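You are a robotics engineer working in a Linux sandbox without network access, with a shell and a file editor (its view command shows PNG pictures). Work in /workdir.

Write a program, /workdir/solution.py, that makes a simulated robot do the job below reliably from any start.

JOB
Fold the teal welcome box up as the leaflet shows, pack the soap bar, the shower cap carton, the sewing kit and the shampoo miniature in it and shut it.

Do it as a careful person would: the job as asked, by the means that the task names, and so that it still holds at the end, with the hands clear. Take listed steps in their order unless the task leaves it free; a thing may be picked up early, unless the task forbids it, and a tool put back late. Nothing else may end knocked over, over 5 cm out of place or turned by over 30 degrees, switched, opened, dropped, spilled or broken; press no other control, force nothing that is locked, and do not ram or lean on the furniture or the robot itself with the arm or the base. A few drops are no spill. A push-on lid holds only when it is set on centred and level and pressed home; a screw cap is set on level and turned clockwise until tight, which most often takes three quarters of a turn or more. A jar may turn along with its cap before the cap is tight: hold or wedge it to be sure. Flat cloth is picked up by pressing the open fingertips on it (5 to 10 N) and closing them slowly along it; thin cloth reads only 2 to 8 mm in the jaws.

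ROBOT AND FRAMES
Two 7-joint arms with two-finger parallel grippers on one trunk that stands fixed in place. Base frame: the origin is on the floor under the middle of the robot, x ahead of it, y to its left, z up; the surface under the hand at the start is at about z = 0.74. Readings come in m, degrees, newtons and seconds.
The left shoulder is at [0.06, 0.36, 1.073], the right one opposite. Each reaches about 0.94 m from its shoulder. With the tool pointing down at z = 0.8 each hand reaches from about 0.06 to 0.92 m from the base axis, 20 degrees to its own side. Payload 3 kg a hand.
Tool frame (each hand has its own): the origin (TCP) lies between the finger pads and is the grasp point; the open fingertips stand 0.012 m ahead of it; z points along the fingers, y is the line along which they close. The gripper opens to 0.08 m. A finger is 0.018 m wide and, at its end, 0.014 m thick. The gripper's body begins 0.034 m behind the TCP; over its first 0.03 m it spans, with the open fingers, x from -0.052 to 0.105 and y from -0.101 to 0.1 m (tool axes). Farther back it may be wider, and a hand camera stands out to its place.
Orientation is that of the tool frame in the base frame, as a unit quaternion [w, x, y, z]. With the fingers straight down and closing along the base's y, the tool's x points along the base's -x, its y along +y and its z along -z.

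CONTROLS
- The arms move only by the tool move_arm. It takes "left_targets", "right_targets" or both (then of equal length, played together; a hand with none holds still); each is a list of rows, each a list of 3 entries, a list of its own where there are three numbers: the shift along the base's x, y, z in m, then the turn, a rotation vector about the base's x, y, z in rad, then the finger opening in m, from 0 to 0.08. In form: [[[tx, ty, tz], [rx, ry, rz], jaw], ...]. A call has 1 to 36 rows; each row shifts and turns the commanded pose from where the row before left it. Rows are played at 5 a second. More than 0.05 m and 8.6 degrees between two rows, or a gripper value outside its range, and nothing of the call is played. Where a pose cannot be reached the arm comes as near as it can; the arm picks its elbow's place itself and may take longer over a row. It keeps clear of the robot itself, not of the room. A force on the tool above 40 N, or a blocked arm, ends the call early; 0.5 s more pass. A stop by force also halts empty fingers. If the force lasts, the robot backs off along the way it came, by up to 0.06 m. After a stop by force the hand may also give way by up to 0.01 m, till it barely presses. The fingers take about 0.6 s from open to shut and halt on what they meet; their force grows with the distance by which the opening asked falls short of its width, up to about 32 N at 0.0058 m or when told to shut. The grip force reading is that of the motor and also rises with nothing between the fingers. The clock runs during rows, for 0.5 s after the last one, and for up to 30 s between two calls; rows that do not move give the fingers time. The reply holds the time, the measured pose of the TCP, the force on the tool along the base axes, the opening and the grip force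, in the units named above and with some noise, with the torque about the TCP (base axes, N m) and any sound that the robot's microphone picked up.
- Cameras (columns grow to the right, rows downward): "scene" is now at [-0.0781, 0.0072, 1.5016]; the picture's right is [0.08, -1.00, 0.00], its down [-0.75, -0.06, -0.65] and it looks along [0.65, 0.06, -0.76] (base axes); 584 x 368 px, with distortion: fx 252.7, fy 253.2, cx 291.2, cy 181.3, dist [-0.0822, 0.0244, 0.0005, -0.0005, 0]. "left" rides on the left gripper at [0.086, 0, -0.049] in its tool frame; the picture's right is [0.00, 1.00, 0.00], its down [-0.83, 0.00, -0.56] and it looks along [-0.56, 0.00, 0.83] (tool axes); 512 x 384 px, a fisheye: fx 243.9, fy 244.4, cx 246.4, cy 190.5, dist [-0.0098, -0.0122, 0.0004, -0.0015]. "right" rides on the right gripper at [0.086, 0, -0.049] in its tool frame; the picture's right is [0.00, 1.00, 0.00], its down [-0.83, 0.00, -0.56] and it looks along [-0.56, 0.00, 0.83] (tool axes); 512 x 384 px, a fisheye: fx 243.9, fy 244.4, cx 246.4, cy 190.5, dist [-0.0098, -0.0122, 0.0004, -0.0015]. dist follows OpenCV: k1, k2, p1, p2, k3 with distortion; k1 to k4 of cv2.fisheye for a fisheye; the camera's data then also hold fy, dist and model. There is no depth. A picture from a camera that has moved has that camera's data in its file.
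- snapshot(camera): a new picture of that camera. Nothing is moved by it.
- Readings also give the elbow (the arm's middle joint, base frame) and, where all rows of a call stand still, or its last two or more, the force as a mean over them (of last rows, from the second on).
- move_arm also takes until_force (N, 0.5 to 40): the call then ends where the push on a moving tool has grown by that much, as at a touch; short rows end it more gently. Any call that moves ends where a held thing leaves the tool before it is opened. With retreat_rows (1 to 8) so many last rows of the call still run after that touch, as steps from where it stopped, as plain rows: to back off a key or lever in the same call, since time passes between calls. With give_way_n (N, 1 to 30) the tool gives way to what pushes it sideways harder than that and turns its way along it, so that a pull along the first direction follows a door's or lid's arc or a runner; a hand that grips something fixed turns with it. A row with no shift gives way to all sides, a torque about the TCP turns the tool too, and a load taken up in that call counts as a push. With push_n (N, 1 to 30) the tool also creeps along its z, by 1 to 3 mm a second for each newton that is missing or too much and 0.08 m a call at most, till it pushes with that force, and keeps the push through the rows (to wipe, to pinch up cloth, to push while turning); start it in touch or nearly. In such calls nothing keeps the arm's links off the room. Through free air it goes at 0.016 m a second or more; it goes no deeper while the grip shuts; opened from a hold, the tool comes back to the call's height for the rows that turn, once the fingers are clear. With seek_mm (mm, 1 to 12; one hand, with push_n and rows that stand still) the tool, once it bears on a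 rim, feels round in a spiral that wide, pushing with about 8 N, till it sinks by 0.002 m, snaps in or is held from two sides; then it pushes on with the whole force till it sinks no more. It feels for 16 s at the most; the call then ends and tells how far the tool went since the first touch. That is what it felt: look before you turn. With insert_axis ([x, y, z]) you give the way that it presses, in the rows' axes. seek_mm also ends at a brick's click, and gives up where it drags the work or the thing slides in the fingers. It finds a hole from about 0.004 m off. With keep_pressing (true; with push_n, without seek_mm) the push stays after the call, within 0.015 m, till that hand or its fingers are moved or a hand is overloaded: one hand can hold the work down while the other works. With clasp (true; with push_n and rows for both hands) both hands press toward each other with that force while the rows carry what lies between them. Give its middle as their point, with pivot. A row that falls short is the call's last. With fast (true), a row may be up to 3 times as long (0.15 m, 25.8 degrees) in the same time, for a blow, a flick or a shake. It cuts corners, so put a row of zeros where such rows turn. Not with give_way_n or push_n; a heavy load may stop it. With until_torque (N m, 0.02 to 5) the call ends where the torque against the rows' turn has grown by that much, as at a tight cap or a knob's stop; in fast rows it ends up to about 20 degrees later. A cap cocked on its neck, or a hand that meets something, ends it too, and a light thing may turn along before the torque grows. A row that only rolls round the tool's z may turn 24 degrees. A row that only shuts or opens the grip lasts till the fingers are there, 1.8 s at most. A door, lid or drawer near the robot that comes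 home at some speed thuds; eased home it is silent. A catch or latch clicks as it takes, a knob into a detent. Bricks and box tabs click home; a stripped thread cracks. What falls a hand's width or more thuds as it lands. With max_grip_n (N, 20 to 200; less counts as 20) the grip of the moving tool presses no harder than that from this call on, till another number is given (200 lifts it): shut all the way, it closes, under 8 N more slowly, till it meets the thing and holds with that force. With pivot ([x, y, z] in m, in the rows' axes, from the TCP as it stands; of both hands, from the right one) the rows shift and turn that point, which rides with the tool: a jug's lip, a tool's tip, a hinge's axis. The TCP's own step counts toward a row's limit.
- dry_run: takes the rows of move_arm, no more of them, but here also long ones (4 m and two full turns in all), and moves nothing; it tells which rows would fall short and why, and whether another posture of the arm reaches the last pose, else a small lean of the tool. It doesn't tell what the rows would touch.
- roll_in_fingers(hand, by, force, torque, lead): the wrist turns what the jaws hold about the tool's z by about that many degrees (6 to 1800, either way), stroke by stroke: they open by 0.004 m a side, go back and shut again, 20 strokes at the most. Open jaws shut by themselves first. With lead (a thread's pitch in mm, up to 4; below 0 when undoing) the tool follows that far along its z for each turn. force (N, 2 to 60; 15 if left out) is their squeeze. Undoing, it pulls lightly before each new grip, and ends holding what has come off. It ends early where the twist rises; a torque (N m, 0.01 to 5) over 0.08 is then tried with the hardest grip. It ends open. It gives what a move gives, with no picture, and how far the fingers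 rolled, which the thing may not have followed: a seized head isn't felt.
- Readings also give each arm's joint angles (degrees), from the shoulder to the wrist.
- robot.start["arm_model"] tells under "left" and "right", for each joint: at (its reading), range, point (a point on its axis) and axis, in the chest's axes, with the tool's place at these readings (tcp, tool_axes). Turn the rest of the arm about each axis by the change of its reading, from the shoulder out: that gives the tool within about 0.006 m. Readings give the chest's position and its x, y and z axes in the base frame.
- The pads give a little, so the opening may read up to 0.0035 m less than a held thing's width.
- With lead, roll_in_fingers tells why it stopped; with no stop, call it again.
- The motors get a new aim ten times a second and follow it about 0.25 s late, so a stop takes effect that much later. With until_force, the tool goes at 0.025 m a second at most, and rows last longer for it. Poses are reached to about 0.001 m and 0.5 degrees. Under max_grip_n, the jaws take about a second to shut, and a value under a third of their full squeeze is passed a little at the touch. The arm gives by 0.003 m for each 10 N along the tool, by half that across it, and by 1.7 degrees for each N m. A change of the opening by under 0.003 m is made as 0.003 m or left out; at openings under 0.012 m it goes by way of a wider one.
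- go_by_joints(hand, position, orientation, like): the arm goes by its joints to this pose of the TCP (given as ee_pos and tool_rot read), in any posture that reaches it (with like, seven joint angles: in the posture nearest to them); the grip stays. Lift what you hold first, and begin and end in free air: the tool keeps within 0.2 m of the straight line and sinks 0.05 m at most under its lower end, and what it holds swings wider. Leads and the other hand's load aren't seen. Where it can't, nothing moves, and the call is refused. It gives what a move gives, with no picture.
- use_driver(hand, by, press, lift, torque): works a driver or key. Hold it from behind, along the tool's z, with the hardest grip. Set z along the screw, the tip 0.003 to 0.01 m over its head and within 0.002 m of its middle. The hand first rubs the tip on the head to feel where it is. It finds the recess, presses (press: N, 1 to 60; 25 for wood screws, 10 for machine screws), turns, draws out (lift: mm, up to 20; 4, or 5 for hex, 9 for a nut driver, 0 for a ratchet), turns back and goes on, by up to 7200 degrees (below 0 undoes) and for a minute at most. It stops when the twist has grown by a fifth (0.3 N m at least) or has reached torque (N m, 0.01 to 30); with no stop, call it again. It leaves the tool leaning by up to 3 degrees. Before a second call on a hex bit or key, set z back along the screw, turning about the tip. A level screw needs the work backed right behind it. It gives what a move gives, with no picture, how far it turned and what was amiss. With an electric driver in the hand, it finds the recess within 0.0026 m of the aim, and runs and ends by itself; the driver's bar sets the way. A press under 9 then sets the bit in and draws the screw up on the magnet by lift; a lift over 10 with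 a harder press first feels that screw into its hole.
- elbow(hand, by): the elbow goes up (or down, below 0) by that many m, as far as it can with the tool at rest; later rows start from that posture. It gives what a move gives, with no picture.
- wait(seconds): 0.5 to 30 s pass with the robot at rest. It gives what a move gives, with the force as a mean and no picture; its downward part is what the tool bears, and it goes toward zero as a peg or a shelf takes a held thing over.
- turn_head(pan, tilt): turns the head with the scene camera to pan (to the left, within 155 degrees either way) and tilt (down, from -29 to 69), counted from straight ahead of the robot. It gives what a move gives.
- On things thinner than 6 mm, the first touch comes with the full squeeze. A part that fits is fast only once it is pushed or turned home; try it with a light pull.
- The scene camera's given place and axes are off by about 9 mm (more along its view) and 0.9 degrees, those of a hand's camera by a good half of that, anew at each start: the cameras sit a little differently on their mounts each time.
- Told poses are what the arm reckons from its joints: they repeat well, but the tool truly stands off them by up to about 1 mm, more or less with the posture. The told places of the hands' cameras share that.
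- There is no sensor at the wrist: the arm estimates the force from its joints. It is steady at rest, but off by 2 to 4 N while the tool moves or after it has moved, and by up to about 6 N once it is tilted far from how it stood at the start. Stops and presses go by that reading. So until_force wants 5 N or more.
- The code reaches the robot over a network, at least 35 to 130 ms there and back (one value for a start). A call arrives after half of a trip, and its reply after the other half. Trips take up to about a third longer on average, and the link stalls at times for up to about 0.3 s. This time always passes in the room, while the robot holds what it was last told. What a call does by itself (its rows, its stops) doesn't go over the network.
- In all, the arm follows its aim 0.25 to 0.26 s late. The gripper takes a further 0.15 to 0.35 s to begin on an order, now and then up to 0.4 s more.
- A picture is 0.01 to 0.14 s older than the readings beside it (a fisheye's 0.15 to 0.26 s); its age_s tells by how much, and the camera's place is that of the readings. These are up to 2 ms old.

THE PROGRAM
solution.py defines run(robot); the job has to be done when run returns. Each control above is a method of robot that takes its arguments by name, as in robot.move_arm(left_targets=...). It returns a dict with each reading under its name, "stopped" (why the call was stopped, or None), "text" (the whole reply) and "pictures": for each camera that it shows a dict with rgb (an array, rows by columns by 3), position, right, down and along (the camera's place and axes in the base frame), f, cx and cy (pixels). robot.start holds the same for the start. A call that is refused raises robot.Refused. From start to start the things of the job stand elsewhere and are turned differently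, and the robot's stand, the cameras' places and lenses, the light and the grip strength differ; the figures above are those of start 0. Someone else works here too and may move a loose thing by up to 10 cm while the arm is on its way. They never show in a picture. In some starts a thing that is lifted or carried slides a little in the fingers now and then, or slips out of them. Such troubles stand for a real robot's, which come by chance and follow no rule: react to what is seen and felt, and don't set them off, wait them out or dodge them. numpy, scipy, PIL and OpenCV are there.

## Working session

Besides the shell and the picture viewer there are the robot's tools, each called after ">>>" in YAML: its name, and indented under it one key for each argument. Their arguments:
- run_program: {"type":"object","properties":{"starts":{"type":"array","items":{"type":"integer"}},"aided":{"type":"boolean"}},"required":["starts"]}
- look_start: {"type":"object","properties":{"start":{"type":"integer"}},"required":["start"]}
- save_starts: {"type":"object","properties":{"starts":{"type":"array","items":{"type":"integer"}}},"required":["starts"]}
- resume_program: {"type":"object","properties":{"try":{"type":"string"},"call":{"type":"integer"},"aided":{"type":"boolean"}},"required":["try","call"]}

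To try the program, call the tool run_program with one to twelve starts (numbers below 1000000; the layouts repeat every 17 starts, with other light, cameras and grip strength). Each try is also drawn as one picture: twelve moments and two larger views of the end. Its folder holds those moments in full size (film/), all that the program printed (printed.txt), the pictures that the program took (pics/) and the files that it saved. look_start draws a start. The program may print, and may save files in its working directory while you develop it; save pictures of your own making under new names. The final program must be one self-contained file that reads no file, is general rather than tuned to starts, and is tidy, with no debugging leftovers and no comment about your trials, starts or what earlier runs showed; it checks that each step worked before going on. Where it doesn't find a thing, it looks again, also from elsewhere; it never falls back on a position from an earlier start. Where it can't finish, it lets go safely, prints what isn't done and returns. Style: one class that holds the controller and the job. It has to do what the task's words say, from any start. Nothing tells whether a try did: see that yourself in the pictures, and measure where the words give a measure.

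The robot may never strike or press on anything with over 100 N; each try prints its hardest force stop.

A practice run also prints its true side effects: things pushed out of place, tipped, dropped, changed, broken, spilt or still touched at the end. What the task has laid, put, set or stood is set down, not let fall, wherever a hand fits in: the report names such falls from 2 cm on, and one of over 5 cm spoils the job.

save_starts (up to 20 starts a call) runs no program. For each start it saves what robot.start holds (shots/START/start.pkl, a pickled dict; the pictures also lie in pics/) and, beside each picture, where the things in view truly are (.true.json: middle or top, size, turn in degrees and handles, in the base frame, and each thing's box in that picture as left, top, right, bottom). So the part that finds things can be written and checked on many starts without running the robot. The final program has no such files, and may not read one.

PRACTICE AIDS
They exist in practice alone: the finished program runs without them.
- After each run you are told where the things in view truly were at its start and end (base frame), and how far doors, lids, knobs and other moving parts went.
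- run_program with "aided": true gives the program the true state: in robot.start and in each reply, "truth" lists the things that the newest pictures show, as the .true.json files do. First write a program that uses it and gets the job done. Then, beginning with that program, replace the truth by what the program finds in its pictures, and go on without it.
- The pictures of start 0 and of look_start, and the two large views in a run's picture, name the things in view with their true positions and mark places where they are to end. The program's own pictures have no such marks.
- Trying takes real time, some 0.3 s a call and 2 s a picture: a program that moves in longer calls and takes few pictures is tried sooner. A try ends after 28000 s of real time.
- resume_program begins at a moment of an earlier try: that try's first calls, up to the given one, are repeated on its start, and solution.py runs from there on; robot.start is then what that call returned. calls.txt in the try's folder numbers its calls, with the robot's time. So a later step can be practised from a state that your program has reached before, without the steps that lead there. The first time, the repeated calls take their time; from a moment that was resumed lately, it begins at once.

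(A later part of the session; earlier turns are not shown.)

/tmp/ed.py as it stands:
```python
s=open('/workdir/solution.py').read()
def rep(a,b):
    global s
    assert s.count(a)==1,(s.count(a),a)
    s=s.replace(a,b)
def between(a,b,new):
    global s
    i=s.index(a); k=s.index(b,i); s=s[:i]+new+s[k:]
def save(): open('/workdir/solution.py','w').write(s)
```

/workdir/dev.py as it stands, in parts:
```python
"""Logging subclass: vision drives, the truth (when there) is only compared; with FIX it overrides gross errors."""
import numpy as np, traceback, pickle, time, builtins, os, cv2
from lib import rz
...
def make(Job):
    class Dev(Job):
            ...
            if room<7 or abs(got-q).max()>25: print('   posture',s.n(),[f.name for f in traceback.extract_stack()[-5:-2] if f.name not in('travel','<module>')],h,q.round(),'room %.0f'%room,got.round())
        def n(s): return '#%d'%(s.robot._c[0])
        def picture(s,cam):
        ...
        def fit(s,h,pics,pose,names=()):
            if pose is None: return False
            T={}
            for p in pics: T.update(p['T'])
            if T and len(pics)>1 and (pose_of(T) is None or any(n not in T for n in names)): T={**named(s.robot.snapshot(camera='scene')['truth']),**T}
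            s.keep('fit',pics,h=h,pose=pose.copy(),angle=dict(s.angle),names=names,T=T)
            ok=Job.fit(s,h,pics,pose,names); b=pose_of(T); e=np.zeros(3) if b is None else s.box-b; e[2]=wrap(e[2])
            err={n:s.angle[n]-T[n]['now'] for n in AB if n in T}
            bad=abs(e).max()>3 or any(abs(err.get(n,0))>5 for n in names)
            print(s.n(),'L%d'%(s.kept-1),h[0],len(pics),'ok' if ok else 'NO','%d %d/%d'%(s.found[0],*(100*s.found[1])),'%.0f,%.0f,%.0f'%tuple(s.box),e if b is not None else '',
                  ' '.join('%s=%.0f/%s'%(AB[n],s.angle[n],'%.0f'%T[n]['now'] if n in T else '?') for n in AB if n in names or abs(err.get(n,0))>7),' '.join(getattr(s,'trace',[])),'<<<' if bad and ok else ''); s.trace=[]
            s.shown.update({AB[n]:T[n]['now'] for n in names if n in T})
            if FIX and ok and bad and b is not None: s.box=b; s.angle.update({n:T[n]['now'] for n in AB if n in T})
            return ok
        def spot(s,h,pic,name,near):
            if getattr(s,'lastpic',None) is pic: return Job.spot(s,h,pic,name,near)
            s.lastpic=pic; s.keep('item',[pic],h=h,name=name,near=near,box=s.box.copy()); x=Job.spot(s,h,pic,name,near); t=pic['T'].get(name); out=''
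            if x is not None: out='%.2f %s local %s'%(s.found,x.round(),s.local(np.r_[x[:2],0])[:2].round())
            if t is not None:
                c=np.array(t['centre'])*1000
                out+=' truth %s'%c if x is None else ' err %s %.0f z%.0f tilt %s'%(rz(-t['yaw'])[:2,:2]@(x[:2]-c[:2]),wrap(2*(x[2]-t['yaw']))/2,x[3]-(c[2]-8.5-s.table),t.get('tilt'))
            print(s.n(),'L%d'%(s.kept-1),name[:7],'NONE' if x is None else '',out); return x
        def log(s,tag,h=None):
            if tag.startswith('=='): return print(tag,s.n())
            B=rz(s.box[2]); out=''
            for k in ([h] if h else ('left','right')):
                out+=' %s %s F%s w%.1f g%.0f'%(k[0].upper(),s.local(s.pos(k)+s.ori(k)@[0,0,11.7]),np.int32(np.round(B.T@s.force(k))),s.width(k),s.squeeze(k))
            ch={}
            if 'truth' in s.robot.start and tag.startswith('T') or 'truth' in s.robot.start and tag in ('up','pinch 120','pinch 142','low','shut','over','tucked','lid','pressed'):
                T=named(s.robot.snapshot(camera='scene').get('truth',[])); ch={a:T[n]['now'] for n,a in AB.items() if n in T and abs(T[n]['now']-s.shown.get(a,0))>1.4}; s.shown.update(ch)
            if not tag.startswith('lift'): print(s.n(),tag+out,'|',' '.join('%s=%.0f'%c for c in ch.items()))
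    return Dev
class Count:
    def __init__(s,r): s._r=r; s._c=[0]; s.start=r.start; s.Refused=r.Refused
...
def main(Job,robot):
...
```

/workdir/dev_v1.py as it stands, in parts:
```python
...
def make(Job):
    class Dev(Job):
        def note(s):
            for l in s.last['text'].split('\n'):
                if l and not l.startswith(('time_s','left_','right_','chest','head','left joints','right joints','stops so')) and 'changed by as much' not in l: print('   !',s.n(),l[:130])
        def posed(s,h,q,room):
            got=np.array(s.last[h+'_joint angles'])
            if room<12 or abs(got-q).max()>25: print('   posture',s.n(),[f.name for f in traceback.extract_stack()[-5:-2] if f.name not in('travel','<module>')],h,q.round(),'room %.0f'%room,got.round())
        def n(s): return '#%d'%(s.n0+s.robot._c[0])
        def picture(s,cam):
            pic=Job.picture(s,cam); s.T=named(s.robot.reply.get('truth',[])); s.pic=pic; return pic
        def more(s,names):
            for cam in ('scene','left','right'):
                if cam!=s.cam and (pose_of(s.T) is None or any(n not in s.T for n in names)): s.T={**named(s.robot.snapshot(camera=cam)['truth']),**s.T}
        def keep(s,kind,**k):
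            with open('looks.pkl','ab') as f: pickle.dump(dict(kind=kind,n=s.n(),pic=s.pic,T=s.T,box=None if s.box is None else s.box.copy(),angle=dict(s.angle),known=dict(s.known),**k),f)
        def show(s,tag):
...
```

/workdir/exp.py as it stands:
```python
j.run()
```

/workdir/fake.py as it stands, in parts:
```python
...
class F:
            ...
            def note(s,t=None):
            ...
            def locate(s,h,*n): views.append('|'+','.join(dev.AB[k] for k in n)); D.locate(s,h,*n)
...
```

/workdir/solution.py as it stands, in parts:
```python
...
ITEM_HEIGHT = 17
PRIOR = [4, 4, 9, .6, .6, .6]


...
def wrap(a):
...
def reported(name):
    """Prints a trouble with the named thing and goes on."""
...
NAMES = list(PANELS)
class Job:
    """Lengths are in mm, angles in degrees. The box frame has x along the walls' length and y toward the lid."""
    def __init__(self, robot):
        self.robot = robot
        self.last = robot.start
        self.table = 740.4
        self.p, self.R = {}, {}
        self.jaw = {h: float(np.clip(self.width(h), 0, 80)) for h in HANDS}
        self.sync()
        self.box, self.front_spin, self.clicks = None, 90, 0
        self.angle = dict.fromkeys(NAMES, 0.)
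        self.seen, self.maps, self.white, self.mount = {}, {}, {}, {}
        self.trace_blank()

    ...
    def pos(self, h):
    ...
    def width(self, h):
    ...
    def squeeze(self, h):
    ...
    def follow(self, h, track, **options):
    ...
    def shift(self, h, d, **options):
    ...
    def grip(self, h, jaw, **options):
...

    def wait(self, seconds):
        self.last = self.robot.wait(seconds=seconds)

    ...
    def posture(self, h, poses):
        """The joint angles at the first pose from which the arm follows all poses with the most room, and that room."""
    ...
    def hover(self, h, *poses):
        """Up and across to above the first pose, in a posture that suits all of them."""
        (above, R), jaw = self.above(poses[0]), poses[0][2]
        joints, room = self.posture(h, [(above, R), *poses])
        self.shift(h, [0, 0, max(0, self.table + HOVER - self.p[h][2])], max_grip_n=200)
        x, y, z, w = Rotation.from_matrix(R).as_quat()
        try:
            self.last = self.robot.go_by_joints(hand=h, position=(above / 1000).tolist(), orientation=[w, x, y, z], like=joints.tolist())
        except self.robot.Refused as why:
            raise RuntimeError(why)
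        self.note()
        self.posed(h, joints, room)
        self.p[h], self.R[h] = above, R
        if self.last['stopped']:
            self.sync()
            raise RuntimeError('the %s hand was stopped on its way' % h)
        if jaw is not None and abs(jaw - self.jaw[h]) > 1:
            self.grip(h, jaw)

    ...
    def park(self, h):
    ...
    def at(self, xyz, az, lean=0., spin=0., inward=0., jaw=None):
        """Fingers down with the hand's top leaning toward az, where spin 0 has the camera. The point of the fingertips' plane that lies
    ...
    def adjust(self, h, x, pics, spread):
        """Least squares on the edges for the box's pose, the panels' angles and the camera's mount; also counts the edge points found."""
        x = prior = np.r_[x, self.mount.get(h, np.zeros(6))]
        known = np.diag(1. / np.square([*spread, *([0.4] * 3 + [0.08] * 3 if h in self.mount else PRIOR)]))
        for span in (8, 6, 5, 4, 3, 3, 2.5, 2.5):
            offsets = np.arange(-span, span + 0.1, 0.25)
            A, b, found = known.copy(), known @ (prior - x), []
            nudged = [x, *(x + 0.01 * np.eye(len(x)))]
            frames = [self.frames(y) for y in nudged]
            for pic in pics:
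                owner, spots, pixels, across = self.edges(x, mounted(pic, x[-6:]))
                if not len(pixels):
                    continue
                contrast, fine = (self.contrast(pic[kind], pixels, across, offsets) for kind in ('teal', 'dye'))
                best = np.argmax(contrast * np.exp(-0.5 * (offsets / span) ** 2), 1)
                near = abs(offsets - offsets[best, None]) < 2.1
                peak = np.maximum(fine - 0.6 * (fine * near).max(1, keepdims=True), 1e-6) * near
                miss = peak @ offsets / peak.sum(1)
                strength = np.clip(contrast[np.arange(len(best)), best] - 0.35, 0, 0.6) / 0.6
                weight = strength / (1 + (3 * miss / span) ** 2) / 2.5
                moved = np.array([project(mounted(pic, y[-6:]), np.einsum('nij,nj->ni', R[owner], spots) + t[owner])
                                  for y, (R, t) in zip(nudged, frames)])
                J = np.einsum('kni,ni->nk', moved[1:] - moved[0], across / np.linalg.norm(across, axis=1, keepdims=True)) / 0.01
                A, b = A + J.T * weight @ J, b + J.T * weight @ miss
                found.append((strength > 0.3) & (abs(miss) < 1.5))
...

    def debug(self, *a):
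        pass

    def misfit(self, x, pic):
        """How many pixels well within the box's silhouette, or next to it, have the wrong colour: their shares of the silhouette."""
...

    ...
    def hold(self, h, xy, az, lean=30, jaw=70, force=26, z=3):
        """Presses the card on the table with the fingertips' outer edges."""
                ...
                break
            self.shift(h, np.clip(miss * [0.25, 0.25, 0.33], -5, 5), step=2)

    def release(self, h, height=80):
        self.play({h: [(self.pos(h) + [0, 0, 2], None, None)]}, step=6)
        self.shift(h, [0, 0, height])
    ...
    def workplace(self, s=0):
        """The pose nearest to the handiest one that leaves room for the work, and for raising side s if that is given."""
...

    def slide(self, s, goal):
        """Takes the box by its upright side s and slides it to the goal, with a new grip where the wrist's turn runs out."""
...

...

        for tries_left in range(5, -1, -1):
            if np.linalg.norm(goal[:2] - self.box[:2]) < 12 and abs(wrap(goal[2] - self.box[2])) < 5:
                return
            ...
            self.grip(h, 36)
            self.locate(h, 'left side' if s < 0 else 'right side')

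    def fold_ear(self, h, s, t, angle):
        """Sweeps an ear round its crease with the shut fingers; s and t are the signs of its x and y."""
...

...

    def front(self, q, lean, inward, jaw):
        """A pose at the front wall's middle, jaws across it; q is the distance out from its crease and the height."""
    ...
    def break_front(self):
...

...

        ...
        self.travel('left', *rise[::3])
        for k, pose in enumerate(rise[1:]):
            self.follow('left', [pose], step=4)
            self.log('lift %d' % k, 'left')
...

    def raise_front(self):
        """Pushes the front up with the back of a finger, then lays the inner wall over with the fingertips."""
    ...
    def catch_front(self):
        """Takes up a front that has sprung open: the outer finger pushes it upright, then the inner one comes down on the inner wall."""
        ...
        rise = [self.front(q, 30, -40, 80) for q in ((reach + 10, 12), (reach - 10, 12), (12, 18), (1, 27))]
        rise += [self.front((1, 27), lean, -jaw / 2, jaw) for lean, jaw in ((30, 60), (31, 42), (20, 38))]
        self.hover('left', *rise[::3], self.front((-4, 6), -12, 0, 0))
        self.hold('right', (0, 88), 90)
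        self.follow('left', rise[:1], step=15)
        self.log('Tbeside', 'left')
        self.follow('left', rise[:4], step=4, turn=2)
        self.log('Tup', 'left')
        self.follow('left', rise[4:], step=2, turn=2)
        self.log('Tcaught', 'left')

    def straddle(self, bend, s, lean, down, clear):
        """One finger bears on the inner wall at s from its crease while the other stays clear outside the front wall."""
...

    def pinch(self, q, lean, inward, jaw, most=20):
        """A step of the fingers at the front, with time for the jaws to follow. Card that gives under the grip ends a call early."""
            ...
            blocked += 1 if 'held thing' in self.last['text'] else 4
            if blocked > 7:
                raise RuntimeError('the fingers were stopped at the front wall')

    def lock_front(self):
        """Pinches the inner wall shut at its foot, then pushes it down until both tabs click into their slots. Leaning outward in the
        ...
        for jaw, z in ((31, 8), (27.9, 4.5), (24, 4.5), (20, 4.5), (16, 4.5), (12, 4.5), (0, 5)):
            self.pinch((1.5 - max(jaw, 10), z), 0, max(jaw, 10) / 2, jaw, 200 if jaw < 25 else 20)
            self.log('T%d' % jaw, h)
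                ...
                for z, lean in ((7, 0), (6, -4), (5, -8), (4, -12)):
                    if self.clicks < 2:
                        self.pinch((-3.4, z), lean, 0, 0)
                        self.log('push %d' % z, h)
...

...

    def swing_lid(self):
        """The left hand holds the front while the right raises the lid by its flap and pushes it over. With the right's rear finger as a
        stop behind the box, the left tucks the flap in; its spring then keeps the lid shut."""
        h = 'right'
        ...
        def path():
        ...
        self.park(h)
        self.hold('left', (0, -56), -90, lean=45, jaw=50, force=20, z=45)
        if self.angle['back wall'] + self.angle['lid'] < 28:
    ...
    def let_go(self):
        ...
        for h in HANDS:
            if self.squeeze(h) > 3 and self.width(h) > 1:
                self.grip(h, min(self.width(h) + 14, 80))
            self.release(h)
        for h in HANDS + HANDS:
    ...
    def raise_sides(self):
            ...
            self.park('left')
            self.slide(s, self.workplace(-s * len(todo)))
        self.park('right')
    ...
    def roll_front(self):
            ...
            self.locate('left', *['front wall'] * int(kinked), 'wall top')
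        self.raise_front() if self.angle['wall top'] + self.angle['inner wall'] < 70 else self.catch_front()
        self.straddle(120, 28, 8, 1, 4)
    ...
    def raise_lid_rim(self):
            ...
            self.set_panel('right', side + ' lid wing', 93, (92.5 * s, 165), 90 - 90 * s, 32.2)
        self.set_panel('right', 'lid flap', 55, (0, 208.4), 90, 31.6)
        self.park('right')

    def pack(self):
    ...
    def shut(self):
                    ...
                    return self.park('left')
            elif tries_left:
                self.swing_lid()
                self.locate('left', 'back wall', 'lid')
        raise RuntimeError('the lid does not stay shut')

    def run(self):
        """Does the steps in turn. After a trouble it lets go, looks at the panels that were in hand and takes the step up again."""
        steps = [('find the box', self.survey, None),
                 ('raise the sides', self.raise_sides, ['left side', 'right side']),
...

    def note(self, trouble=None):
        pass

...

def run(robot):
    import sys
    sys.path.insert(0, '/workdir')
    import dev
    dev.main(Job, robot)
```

```bash
cd /workdir; cp solution.py sol_v3.py; cat > /tmp/e1.py <<'E'
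exec(open('/tmp/ed.py').read())
import re
rep("\nPRIOR = [4, 4, 9, .6, .6, .6]","")
rep("else PRIOR)","else [2.5, 2.5, 5.5] + [0.14] * 3)")
# hooks out
s=re.sub(r"\n *self\.(log|note|posed|debug)\(.*\)(?=\n)","",s)
s=re.sub(r"\n *self\.(trace|found)\b(?!_).*(?=\n)","",s)
s=re.sub(r"\n *print\('choice'.*(?=\n)","",s)
between("    def debug(self","    def misfit","")
s=s[:s.index("\n    def note(self")]+"\n\ndef run(robot):\n    Job(robot).run()\n"
rep("joints, room = self.posture(h, [(above, R), *poses])\n","joints = self.posture(h, [(above, R), *poses])[0]\n        self.loosen(h)\n")
rep("""    def wait(self, seconds):""","""    def loosen(self, h):
        if self.squeeze(h) > 2 and self.width(h) > 1:
            self.grip(h, min(self.width(h) + 14, 80))

    def wait(self, seconds):""")
rep("""            if self.squeeze(h) > 3 and self.width(h) > 1:
                self.grip(h, min(self.width(h) + 14, 80))
            self.release(h)""","""            self.loosen(h)
            self.release(h)""")
rep("""        for k, pose in enumerate(rise[1:]):
            self.follow('left', [pose], step=4)""","""        for pose in rise[1:]:
            self.follow('left', [pose], step=4)""")
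# hold
rep("""            self.shift(h, np.clip(miss * [0.25, 0.25, 0.33], -5, 5), step=2)
""","""            self.shift(h, np.clip(miss * [0.25, 0.25, 0.33], -5, 5), step=2)
            if self.pos(h)[2] < self.at((*xy, z - 6), az, lean, 0, -8.7)[0][2]:
                raise RuntimeError('the %s hand slid off what it was to hold' % h)
""")
# front
between("        rise += [self.front((1, 27), lean","    def straddle","""        self.hover('left', *rise[::3], self.front((-4, 6), -12, 0, 0))
        self.hold('right', (0, 88), 90)
        self.follow('left', rise[:1], step=15)
        self.follow('left', rise, step=4, turn=2)
        for lean, jaw in ((30, 70), (30, 60), (30, 51), (31, 42), (25, 39), (20, 36)):
            self.pinch((1, 27), lean, -jaw / 2, jaw)

""")
rep("""            if blocked > 7:
""","""            if blocked > 7:
                self.grip('left', 80)
""")
between("    def lock_front(self):","            self.pinch((1.5 - max","""    def lock_front(self, short):
        \"\"\"Pinches the inner wall shut at its foot, then pushes it down until both tabs click into their slots. Leaning outward in the
        pinch lifts tabs that drag on the base. A front that was rolled before is taken short, as it slips sooner from the inner finger.\"\"\"
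        h = 'left'
        self.straddle(120, 28 - short, 8, 1, 4 - short / 2)
        self.release('right')
        self.park('right')
        self.straddle(135, 31 - short, 4, 1, 3 - short / 2)
        self.straddle(142, 36 - short, 0, 1, 3 - short / 2)
        for jaw, z in ((31 - 0.62 * short, 8), (27.9, 4.5), (24, 4.5), (20, 4.5), (16, 4.5), (12, 4.5), (0, 5)):
""")
between("        self.raise_front() if self.angle['wall top']","        if self.clicks < 2:\n            raise","""        sprung = self.angle['wall top'] + self.angle['inner wall'] > 70
        self.catch_front() if sprung else self.raise_front()
        self.angle.update({name: 90 for name in NAMES if name.endswith('side')})
        self.lock_front(5 * sprung)
""")
# slide back
rep("    def slide(self, s, goal):","    def slide(self, s, goal, slack=12):")
rep("< 12 and abs(wrap(goal[2] - self.box[2])) < 5:","< slack and abs(wrap(goal[2] - self.box[2])) < 0.4 * slack:")
rep("""(0, 208.4), 90, 31.6)
""","""(0, 208.4), 90, 31.6)
        self.slide(1, self.workplace(), 20)
""")
rep("    def swing_lid(self):","    def swing_lid(self, aim):")
rep("The left hand holds the front while the right raises the lid by its flap and pushes it over. With the right's rear finger as a\n        stop behind the box, the left tucks the flap in; its spring then keeps the lid shut.",
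    "The left hand holds the front wall's top at aim while the right raises the lid by its flap and pushes it over. With the right's\n        rear finger as a stop behind the box, the left tucks the flap in; its spring then keeps the lid shut.")
rep("self.hold('left', (0, -56), -90, lean=45","self.hold('left', (0, aim), -90, lean=45")
rep("""            elif tries_left:
                self.swing_lid()
""","""            elif tries_left:
                if self.angle['back wall'] + self.angle['lid'] < 60 and self.astray(self.workplace(), 30):
                    self.park('left')
                    self.slide(1, self.workplace())
                    self.park('right')
                    self.locate('left')
                self.swing_lid(next(self.aims))
""")
rep("""            if np.linalg.norm(goal[:2] - self.box[:2]) < slack and abs(wrap(goal[2] - self.box[2])) < 0.4 * slack:""","""            if not self.astray(goal, slack):""")
rep("    def slide(self, s","""    def astray(self, goal, slack):
        return np.linalg.norm(goal[:2] - self.box[:2]) > slack or abs(wrap(goal[2] - self.box[2])) > 0.4 * slack

    def slide(self, s""")
rep("""        self.angle = dict.fromkeys(NAMES, 0.)
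""","""        self.angle = dict.fromkeys(NAMES, 0.)
        self.aims = itertools.cycle((-57, -59, -55))
""")
save()
E
python3 /tmp/e1.py; cp solution.py final.py; grep -nE "log|note|trace\b|debug|print" final.py; python3 -m pyflakes final.py; cat fake.py; cat mk.py | head
```

```text
112:        print('The %s: %s.' % (name, trouble))
498:        """Adds the camera's frame, the colours as logarithms of red and blue over green with white at zero, and how teal each pixel is."""
500:        colour = np.log((rgb[..., ::2] + 8) / (rgb[..., 1:2] + 8))
1198:                    print('Trouble while trying to %s: %s.' % (title, trouble))
1201:                print('Not done: %s.' % ', '.join(title for title, _, _ in steps[k:]))
1203:        print('The box is folded, packed and shut.')
"""Dry check against a robot that only follows its rows. usage: fake.py layout..."""
import pickle,numpy as np,sys,lib,dev,solution,lay,os,data,time
from solution import *
from scipy.spatial.transform import Rotation as Rot
OLD={data.number(d)%17:d for d in data.runs('runs/07*')}
class F:
    Refused=KeyError
    def __init__(s,N):
        s.start=pickle.load(open(f'shots/{N}/start.pkl','rb')); s.d=dict(s.start); s.d['text']='';s.d['stopped']=None
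        if N in OLD: s.d['pictures']['scene']=data.first(OLD[N])['pic']
    def move_arm(s,**k):
        s.d=dict(s.d)
        for h in('left','right'):
            for t,w,j in k.get(h+'_targets',[]):
                assert np.linalg.norm(t)<=.05 and np.degrees(np.linalg.norm(w))<=8.6 and 0<=j<=.08,(t,w,j)
                s.d[h+'_ee_pos']=list(np.add(s.d[h+'_ee_pos'],t)); s.d[h+'_tool_rot']=lib.R2q(Rot.from_rotvec(w).as_matrix()@lib.q2R(s.d[h+'_tool_rot'])); s.d[h+'_grip_width']=max(j,s.least); s.d[h+'_grasp_force']=10; s.d[h+'_ft_force']=[0,0,25]; s.d['text']='click, click'
        return s.d
    least=0.0027
    def go_by_joints(s,hand,position,orientation,like):
        s.d=dict(s.d); s.d[hand+'_ee_pos']=position; s.d[hand+'_tool_rot']=orientation; s.d[hand+'_joint angles']=like; return s.d
    def __getattr__(s,k): return lambda **kw: s.d
make=dev.make
for N in map(int,sys.argv[1:]):
    f=F(N); T=lay.things(N); where={n:np.r_[np.array(T[n]['centre'][:2])*1000,T[n]['yaw'],3.5] for n in ITEMS}; views=[]
    def make2(Job):
        D=make(Job)
        class E(D):
            def note(s,t=None):
                if t is not None: D.note(s,t)
            def fit(s,h,pics,pose,names=()):
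                s.mount[h]=np.zeros(6)
                for n in names: s.angle[n]=14 if s.angle[n]<5 and 'ear' not in n and len(names)<2 else 30 if 'wall top' in names else 92
                return True
            def view(s,h,xy,bearing,away,height=160):
                t=time.time(); pic=D.view(s,h,xy,bearing,away,height); c=s.p[h][:2]+86*s.R[h][:2,0]-xy; b=np.degrees(np.arctan2(c[1],c[0]))
                views.append('%s%.0f/%.0f/%.0f'%(h[0],wrap(b-bearing),wrap(np.degrees(np.arctan2(s.R[h][1,0],s.R[h][0,0]))-b),np.linalg.norm(c)-away)+('(%.1fs)'%(time.time()-t) if time.time()-t>1.5 else '')); return pic
            def locate(s,h,*n): views.append('|'+','.join(dev.AB[k] for k in n)); D.locate(s,h,*n)
            def keep(s,*a,**k): pass
            def spot(s,h,pic,n,near): return where[n].copy()
            def carry(s,n,i,o):
                f.least=0.034; D.carry(s,n,i,o); f.least=0.0027; x,y,az=ITEMS[n][3]; where[n]=np.r_[s.world(*([x,y]-19*ray(az)),0)[:2],s.box[2]+az+90,3]
            def push(s,n,*a):
                D.push(s,n,*a); x,y,az=ITEMS[n][3]; where[n][:2]=s.world(x,y,0)[:2]
        return E
    dev.make=make2
    dev.main(solution.Job,f)
    L=open('log.txt').read().split('\n'); print(N,'\n'.join([l for l in L if 'posture' in l or 'Trouble' in l or 'Error' in l or l.startswith('The ')][:8]+L[-2:-1]))
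    print(' '.join(v if v[1:] not in('0/0/0','-0/0/0','0/-0/0','-0/-0/0','0/0/-0','-0/0/-0','0/-0/-0','-0/-0/-0') else '.' for v in views).replace('-0','0'))
import pickle, numpy as np, cv2, json
rows=[]
for cam in ['scene','right']:
    ims=[]
    for s in range(17):
        d=pickle.load(open(f'shots/{s}/start.pkl','rb'))
        im=d['pictures'][cam]['rgb'][:,:,::-1].copy()
        cv2.putText(im,str(s),(5,25),0,0.8,(0,0,255),2)
        ims.append(im)
    ims.append(ims[0]*0)
python3.13: No module named pyflakes
```

```bash
cd /workdir; cat > /tmp/e2.py <<'E'
exec(open('/tmp/ed.py').read().replace('solution.py','final.py'))
rep("    def slide(self, s, goal, slack=12):","    def slide(self, s, goal, slack, *panels):")
rep("self.locate(h, 'left side' if s < 0 else 'right side')","self.locate(h, *panels)")
rep("self.slide(s, self.workplace(-s * len(todo)))","self.slide(s, self.workplace(-s * len(todo)), 12, side + ' side')")
rep("""        self.slide(1, self.workplace(), 20)
        self.park('right')
""","""        self.put_back()
""")
rep("""                    self.park('left')
                    self.slide(1, self.workplace())
                    self.park('right')
""","""                    self.put_back()
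""")
rep("    def fold_ear(self","""    def put_back(self):
        \"\"\"Returns a box that has crept away under the work to where both hands reach it well.\"\"\"
        self.park('left')
        with reported('box'):
            self.slide(1, self.workplace(), 20)
        self.park('right')

    def fold_ear(self""")
save()
s=open('/workdir/dev.py').read()
between("        def note(s","        def n(s)","""        def note(s):
            for l in s.last['text'].split('\\n'):
                if l and not l.startswith(('time_s','left_','right_','chest','head','left joints','right joints','stops so')) and 'changed by as much' not in l: print('   !',s.n(),l[:100])
        def let_go(s):
            t=sys.exc_info()[1]; print('   ',repr(t)[:60],[(f.name,f.lineno) for f in traceback.extract_tb(t.__traceback__)[1:]]); Job.let_go(s)
        def play(s,*a,**k): r=Job.play(s,*a,**k); s.note(); return r
        def posture(s,*a): s.lastq=Job.posture(s,*a); return s.lastq
        def hover(s,h,*poses):
            Job.hover(s,h,*poses); q,room=s.lastq; got=np.array(s.last[h+'_joint angles'])
            if room<7 or abs(got-q).max()>25: print('   posture',s.n(),[f.name for f in traceback.extract_stack()[-5:-1] if f.name not in('travel','<module>','w')],h,q.round(),'room %.0f'%room,got.round())
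        def adjust(s,*a): r=Job.adjust(s,*a); s.nfound=r[2]; s.mis=[]; return r
        def misfit(s,*a): r=Job.misfit(s,*a); s.mis.append(r); return r
""")
rep("'%d %d/%d'%(s.found[0],*(100*s.found[1]))","'%d %d/%d'%(s.nfound,*(100*np.mean(s.mis,0)))")
rep("out='%.2f %s local %s'%(s.found,x.round(),","out='%s local %s'%(x.round(),")
rep("""    return Dev
""","""    def logged(name,callers,hand):
        f=getattr(Job,name)
        def w(s,*a,**k):
            c=sys._getframe(1).f_code.co_name
            if not callers: s.log('== '+name)
            r=f(s,*a,**k)
            if c in callers: s.log(('T' if callers[c] else '')+'%s.%s:%d'%(c[:5],name[:3],sys._getframe(1).f_lineno),hand or a[0])
            return r
        setattr(Dev,name,w)
    for n in 'survey raise_sides fold_ears roll_front raise_lid_rim pack shut put_back'.split(): logged(n,{},None)
    logged('pinch',dict(straddle=1,lock_front=1,catch_front=1),'left')
    logged('grip',dict(lock_front=1,carry=0,swing_lid=0,set_down=0,slide=0),None)
    logged('follow',dict(swing_lid=1,raise_front=1,catch_front=1),None)
    logged('hold',dict(swing_lid=1,shut=1),None)
    return Dev
""")
rep("import numpy as np,","import sys, numpy as np,")
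open('/workdir/dev.py','w').write(s)
E
python3 /tmp/e2.py
cat > use.sh <<'E'
#!/bin/bash
# use.sh dev|final : makes solution.py from final.py
cd /workdir
if [ "$1" = dev ]; then sed '$d' final.py > solution.py; printf "    import sys\n    sys.path.insert(0, '/workdir')\n    import dev\n    dev.main(Job, robot)\n" >> solution.py; else cp final.py solution.py; fi
E
chmod +x use.sh; ./use.sh dev; sed -i 's#/workdir/solution.py#/workdir/final.py#g' /tmp/ed.py
sed -i 's/            def note(s,t=None):/            def note(s): pass/; /if t is not None: D.note/d' fake.py
python3 fake.py 3 7; grep -c . log.txt; awk '/== shut/,0' log.txt | head -8 | cut -c1-120
```

```text
3    posture #194 ['fold_ears', 'fold_ear'] right [  3. -11.  13. 171.   8.  11.  -3.] room 3 [  3. -11.  13. 171.   8.  11.  -3.]
The box is folded, packed and shut.
end #785 0.0 real 7
| r-180/0/0 . . |RS r0/22/0 . |RS r0/22/0 . |RS r-180/0/0 . | l180/0/0 . . |LS l-180/0/0 . |LS l-180/0/0 . | l180/0/0 . |lbe,rbe . . |lfe,rfe . . |WT . . |FW,WT . . | . . |lw r-180/0/0 r0/-22/60 |lw r-180/0/0 r0/-22/60 |rw r-180/0/0 . |rw r-180/0/0 . |FLAP . . |FLAP . . . . . . . . . . . . . . | l180/0/0 . |BW,LID l180/0/0 . |BW,LID l180/0/0 .
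7    posture #122 ['raise_sides', 'set_panel', 'fold_panel'] right [  7.  26.  10. 115.  -7.  40.  91.] room 5 [  7.  26.  10. 115.  -7.  40.  91.]
The box is folded, packed and shut.
end #779 0.0 real 7
| . r0/22/0 . |RS r0/-22/0 . |RS r0/-22/0 . |RS r0/22/0 . |LS r-180/0/0 . |LS r-180/0/0 . | l180/0/0 l0/-22/0 . |lbe,rbe . . |lfe,rfe . . |WT . . |FW,WT . . | . . |lw r-180/0/0 . |lw r-180/0/0 . |rw . . |rw . . |FLAP . . |FLAP . . . . . . . . . . . . l0/22/0 . | l180/0/0 l0/-22/0 |BW,LID l180/0/0 l0/-44/0 |BW,LID l180/0/0 l0/-44/0
53
== shut #705
#717 Tswing.hol:1026 L [ -0.  -50.8  57.1] F[ 0  0 25] w50.0 g10 | 
#723 swing.gri:1029 R [ -0.  211.5  13.1] F[ 0  0 25] w2.7 g10 | 
#724 Tswing.fol:1032 R [ -0.  121.1 142.8] F[ 0  0 25] w2.7 g10 | 
#726 Tswing.fol:1034 R [  0.  191.   81.7] F[ 0  0 25] w2.7 g10 | 
#727 swing.gri:1035 R [  0.  191.   81.7] F[ 0  0 25] w52.0 g10 | 
#729 Tswing.fol:1039 R [  0.  244.2  26. ] F[ 0  0 25] w52.0 g10 | 
#730 Tswing.fol:1040 R [ 0.  45.  50.3] F[ 0  0 25] w52.0 g10 | 
```

>>> run_program:
  starts: [85,86,87,88,89,90,91,92,93,94,95,96]
  aided: true

```text
start 85: the program ran to its end; ended at 1753 s after 1002 calls; force stops 1, the hardest at 40 N; side effects: none; picture: runs/084_start85/film.png
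truly, at the start (base frame, m): teal welcome box middle [0.593, -0.138, 0.741], turned 149.0 degrees; soap bar middle [0.491, 0.291, 0.752], turned 42.0 degrees; teal welcome box inside top [0.592, -0.14, 0.743], turned 149.0 degrees; shower cap carton middle [0.565, 0.35, 0.752], turned 33.0 degrees; sewing kit middle [0.543, 0.226, 0.752], turned 35.0 degrees; shampoo miniature middle [0.616, 0.282, 0.752], turned 44.0 degrees; teal welcome box left side middle [0.693, -0.199, 0.741], turned to 0.0 degrees (shut 90.0, open 0.0); teal welcome box left back ear middle [0.652, -0.266, 0.741], turned to 0.0 degrees (shut 90.0, open 0.0); teal welcome box back wall middle [0.552, -0.207, 0.741], turned to -0.0 degrees (shut 90.0, open 0.0); teal welcome box left front ear middle [0.735, -0.129, 0.741], turned to -0.0 degrees (shut 90.0, open 0.0); teal welcome box front wall middle [0.634, -0.07, 0.741], turned to -0.0 degrees (shut 90.0, open 0.0); amenity tray middle [0.554, 0.287, 0.745], turned 38.0 degrees; teal welcome box wall top middle [0.646, -0.05, 0.741], turned to 0.0 degrees (shut 90.0, open 0.0); teal welcome box inner wall middle [0.658, -0.03, 0.741], turned to 0.0 degrees (shut 90.0, open 0.0); teal welcome box left lid wing middle [0.603, -0.328, 0.741], turned to 0.0 degrees (shut 90.0, open 0.0); teal welcome box lid middle [0.513, -0.271, 0.741], turned to -0.0 degrees (shut 90.0, open 0.0)
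truly, at the end (base frame, m): teal welcome box middle [0.521, -0.205, 0.741], turned -160.0 degrees; teal welcome box inside top [0.521, -0.207, 0.743], turned -160.0 degrees; amenity tray middle [0.554, 0.287, 0.745], turned 38.0 degrees; teal welcome box back wall middle [0.541, -0.262, 0.762], turned to 86.9 degrees (shut 90.0, open 0.0); teal welcome box right lid wing middle [0.437, -0.241, 0.768], turned to 94.3 degrees (shut 90.0, open 0.0); teal welcome box right side middle [0.43, -0.238, 0.762], turned to 90.8 degrees (shut 90.0, open 0.0); teal welcome box lid middle [0.523, -0.212, 0.783], turned to 92.8 degrees (shut 90.0, open 0.0); teal welcome box wall top middle [0.501, -0.152, 0.783], turned to 84.7 degrees (shut 90.0, open 0.0); teal welcome box lid flap middle [0.504, -0.16, 0.767], turned to 86.1 degrees (shut 90.0, open 0.0); teal welcome box inner wall middle [0.503, -0.156, 0.763], turned to 94.6 degrees (shut 90.0, open 0.0); teal welcome box left lid wing middle [0.607, -0.178, 0.768], turned to 95.7 degrees (shut 90.0, open 0.0); teal welcome box front wall middle [0.5, -0.149, 0.762], turned to 89.3 degrees (shut 90.0, open 0.0); teal welcome box left side middle [0.611, -0.172, 0.762], turned to 90.8 degrees (shut 90.0, open 0.0)
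truly, parts that move: teal welcome box left side turns from 90 (shut) to 0 (open) degrees: 0 at the start, 0 to 153.6 on the way, 90.8 at the end; teal welcome box left back ear turns from 90 (shut) to 0 (open) degrees: 0 at the start, -56.2 to 147.9 on the way, 89.3 at the end; teal welcome box back wall turns from 90 (shut) to 0 (open) degrees: -0 at the start, -0.4 to 90.6 on the way, 86.9 at the end; teal welcome box left front ear turns from 90 (shut) to 0 (open) degrees: -0 at the start, -56.3 to 148.1 on the way, 89.5 at the end; teal welcome box front wall turns from 90 (shut) to 0 (open) degrees: -0 at the start, -0 to 90.7 on the way, 89.3 at the end; teal welcome box wall top turns from 90 (shut) to 0 (open) degrees: 0 at the start, -0.2 to 98.6 on the way, 84.7 at the end; teal welcome box inner wall turns from 90 (shut) to 0 (open) degrees: 0 at the start, -1.2 to 109.6 on the way, 94.6 at the end; teal welcome box left lid wing turns from 90 (shut) to 0 (open) degrees: 0 at the start, 0 to 162.2 on the way, 95.7 at the end

start 86: the program ran to its end; ended at 1530 s after 847 calls; force stops 0; side effects: none; picture: runs/084_start86/film.png
truly, at the start (base frame, m): teal welcome box middle [0.646, -0.239, 0.741], turned 21.0 degrees; soap bar middle [0.66, 0.212, 0.752], turned 107.0 degrees; teal welcome box inside top [0.646, -0.238, 0.743], turned 21.0 degrees; shower cap carton middle [0.639, 0.303, 0.752], turned 98.0 degrees; sewing kit middle [0.742, 0.231, 0.752], turned 100.0 degrees; shampoo miniature middle [0.722, 0.321, 0.752], turned 109.0 degrees; amenity tray middle [0.691, 0.267, 0.745], turned 103.0 degrees; teal welcome box back wall middle [0.618, -0.165, 0.741], turned to -0.0 degrees (shut 90.0, open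 0.0); teal welcome box right back ear middle [0.727, -0.124, 0.741], turned to 0.0 degrees (shut 90.0, open 0.0); teal welcome box lid middle [0.591, -0.095, 0.741], turned to -0.0 degrees (shut 90.0, open 0.0); teal welcome box right side middle [0.756, -0.198, 0.741], turned to 0.0 degrees (shut 90.0, open 0.0); teal welcome box right lid wing middle [0.69, -0.055, 0.741], turned to 0.0 degrees (shut 90.0, open 0.0); teal welcome box left back ear middle [0.509, -0.207, 0.741], turned to 0.0 degrees (shut 90.0, open 0.0); teal welcome box front wall middle [0.675, -0.314, 0.741], turned to -0.0 degrees (shut 90.0, open 0.0); teal welcome box left side middle [0.537, -0.281, 0.741], turned to 0.0 degrees (shut 90.0, open 0.0); teal welcome box left lid wing middle [0.49, -0.131, 0.741], turned to 0.0 degrees (shut 90.0, open 0.0)
truly, at the end (base frame, m): teal welcome box middle [0.54, -0.175, 0.741], turned -162.0 degrees; teal welcome box inside top [0.54, -0.177, 0.743], turned -162.0 degrees; teal welcome box back wall middle [0.558, -0.232, 0.762], turned to 86.9 degrees (shut 90.0, open 0.0); teal welcome box right side middle [0.448, -0.205, 0.762], turned to 90.7 degrees (shut 90.0, open 0.0); teal welcome box lid middle [0.542, -0.182, 0.783], turned to 92.8 degrees (shut 90.0, open 0.0); amenity tray middle [0.691, 0.267, 0.745], turned 103.0 degrees; teal welcome box wall top middle [0.522, -0.122, 0.783], turned to 82.3 degrees (shut 90.0, open 0.0); teal welcome box lid flap middle [0.525, -0.129, 0.767], turned to 84.9 degrees (shut 90.0, open 0.0); teal welcome box inner wall middle [0.523, -0.125, 0.763], turned to 98.2 degrees (shut 90.0, open 0.0)
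truly, parts that move: teal welcome box back wall turns from 90 (shut) to 0 (open) degrees: -0 at the start, -0.2 to 90.6 on the way, 86.9 at the end; teal welcome box right back ear turns from 90 (shut) to 0 (open) degrees: 0 at the start, -52.4 to 147 on the way, 89.3 at the end; teal welcome box lid turns from 90 (shut) to 0 (open) degrees: -0 at the start, -0 to 92.8 on the way, 92.8 at the end; teal welcome box right side turns from 90 (shut) to 0 (open) degrees: 0 at the start, 0 to 152.5 on the way, 90.7 at the end; teal welcome box right lid wing turns from 90 (shut) to 0 (open) degrees: 0 at the start, 0 to 162.1 on the way, 95.8 at the end; teal welcome box left back ear turns from 90 (shut) to 0 (open) degrees: 0 at the start, -60.3 to 140.3 on the way, 89.3 at the end; teal welcome box front wall turns from 90 (shut) to 0 (open) degrees: -0 at the start, -0 to 91 on the way, 89.4 at the end; teal welcome box left side turns from 90 (shut) to 0 (open) degrees: 0 at the start, 0 to 154.9 on the way, 89.6 at the end

start 87: the program ran to its end; ended at 1653 s after 906 calls; force stops 2, the hardest at 40 N; side effects: none; picture: runs/084_start87/film.png
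truly, at the start (base frame, m): teal welcome box middle [0.547, -0.031, 0.741], turned -132.0 degrees; soap bar middle [0.717, 0.282, 0.752], turned -128.0 degrees; teal welcome box inside top [0.548, -0.032, 0.743], turned -132.0 degrees; shower cap carton middle [0.654, 0.212, 0.752], turned -137.0 degrees; sewing kit middle [0.654, 0.338, 0.752], turned -135.0 degrees; shampoo miniature middle [0.592, 0.27, 0.752], turned -126.0 degrees; teal welcome box lid middle [0.661, -0.135, 0.741], turned to -0.0 degrees (shut 90.0, open 0.0); teal welcome box lid flap middle [0.713, -0.182, 0.741], turned to -0.0 degrees (shut 90.0, open 0.0); teal welcome box back wall middle [0.606, -0.085, 0.741], turned to -0.0 degrees (shut 90.0, open 0.0); teal welcome box right lid wing middle [0.591, -0.216, 0.741], turned to 0.0 degrees (shut 90.0, open 0.0); teal welcome box left lid wing middle [0.735, -0.057, 0.741], turned to 0.0 degrees (shut 90.0, open 0.0); teal welcome box right back ear middle [0.527, -0.171, 0.741], turned to 0.0 degrees (shut 90.0, open 0.0); teal welcome box left back ear middle [0.684, 0.002, 0.741], turned to 0.0 degrees (shut 90.0, open 0.0); amenity tray middle [0.654, 0.276, 0.745], turned -132.0 degrees; box leaflet middle [0.956, -0.153, 0.873], turned -88.0 degrees; teal welcome box right side middle [0.468, -0.118, 0.741], turned to 0.0 degrees (shut 90.0, open 0.0)
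truly, at the end (base frame, m): teal welcome box middle [0.54, -0.191, 0.741], turned -160.0 degrees; teal welcome box inside top [0.541, -0.193, 0.743], turned -160.0 degrees; teal welcome box back wall middle [0.561, -0.247, 0.762], turned to 86.9 degrees (shut 90.0, open 0.0); teal welcome box right side middle [0.45, -0.225, 0.762], turned to 90.7 degrees (shut 90.0, open 0.0); teal welcome box lid middle [0.543, -0.198, 0.783], turned to 92.7 degrees (shut 90.0, open 0.0); amenity tray middle [0.654, 0.276, 0.745], turned -132.0 degrees; teal welcome box wall top middle [0.521, -0.139, 0.783], turned to 82.2 degrees (shut 90.0, open 0.0); teal welcome box lid flap middle [0.524, -0.146, 0.767], turned to 84.9 degrees (shut 90.0, open 0.0); teal welcome box inner wall middle [0.522, -0.142, 0.763], turned to 98.3 degrees (shut 90.0, open 0.0); teal welcome box front wall middle [0.52, -0.135, 0.762], turned to 89.4 degrees (shut 90.0, open 0.0); teal welcome box left lid wing middle [0.627, -0.164, 0.768], turned to 96.4 degrees (shut 90.0, open 0.0)
truly, parts that move: teal welcome box lid turns from 90 (shut) to 0 (open) degrees: -0 at the start, -0.1 to 92.8 on the way, 92.7 at the end; teal welcome box lid flap turns from 90 (shut) to 0 (open) degrees: -0 at the start, -0 to 98.9 on the way, 84.9 at the end; teal welcome box back wall turns from 90 (shut) to 0 (open) degrees: -0 at the start, -0.1 to 90.6 on the way, 86.9 at the end; teal welcome box right lid wing turns from 90 (shut) to 0 (open) degrees: 0 at the start, 0 to 162.9 on the way, 96.2 at the end; teal welcome box left lid wing turns from 90 (shut) to 0 (open) degrees: 0 at the start, 0 to 163.2 on the way, 96.4 at the end; teal welcome box right back ear turns from 90 (shut) to 0 (open) degrees: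 0 at the start, -65.3 to 144.3 on the way, 89.3 at the end; teal welcome box left back ear turns from 90 (shut) to 0 (open) degrees: 0 at the start, -51.9 to 143.3 on the way, 89.3 at the end; teal welcome box right side turns from 90 (shut) to 0 (open) degrees: 0 at the start, 0 to 156.4 on the way, 90.7 at the end

start 88: the program ran to its end; ended at 1533 s after 888 calls; force stops 2, the hardest at 40 N; side effects: none; picture: runs/084_start88/film.png
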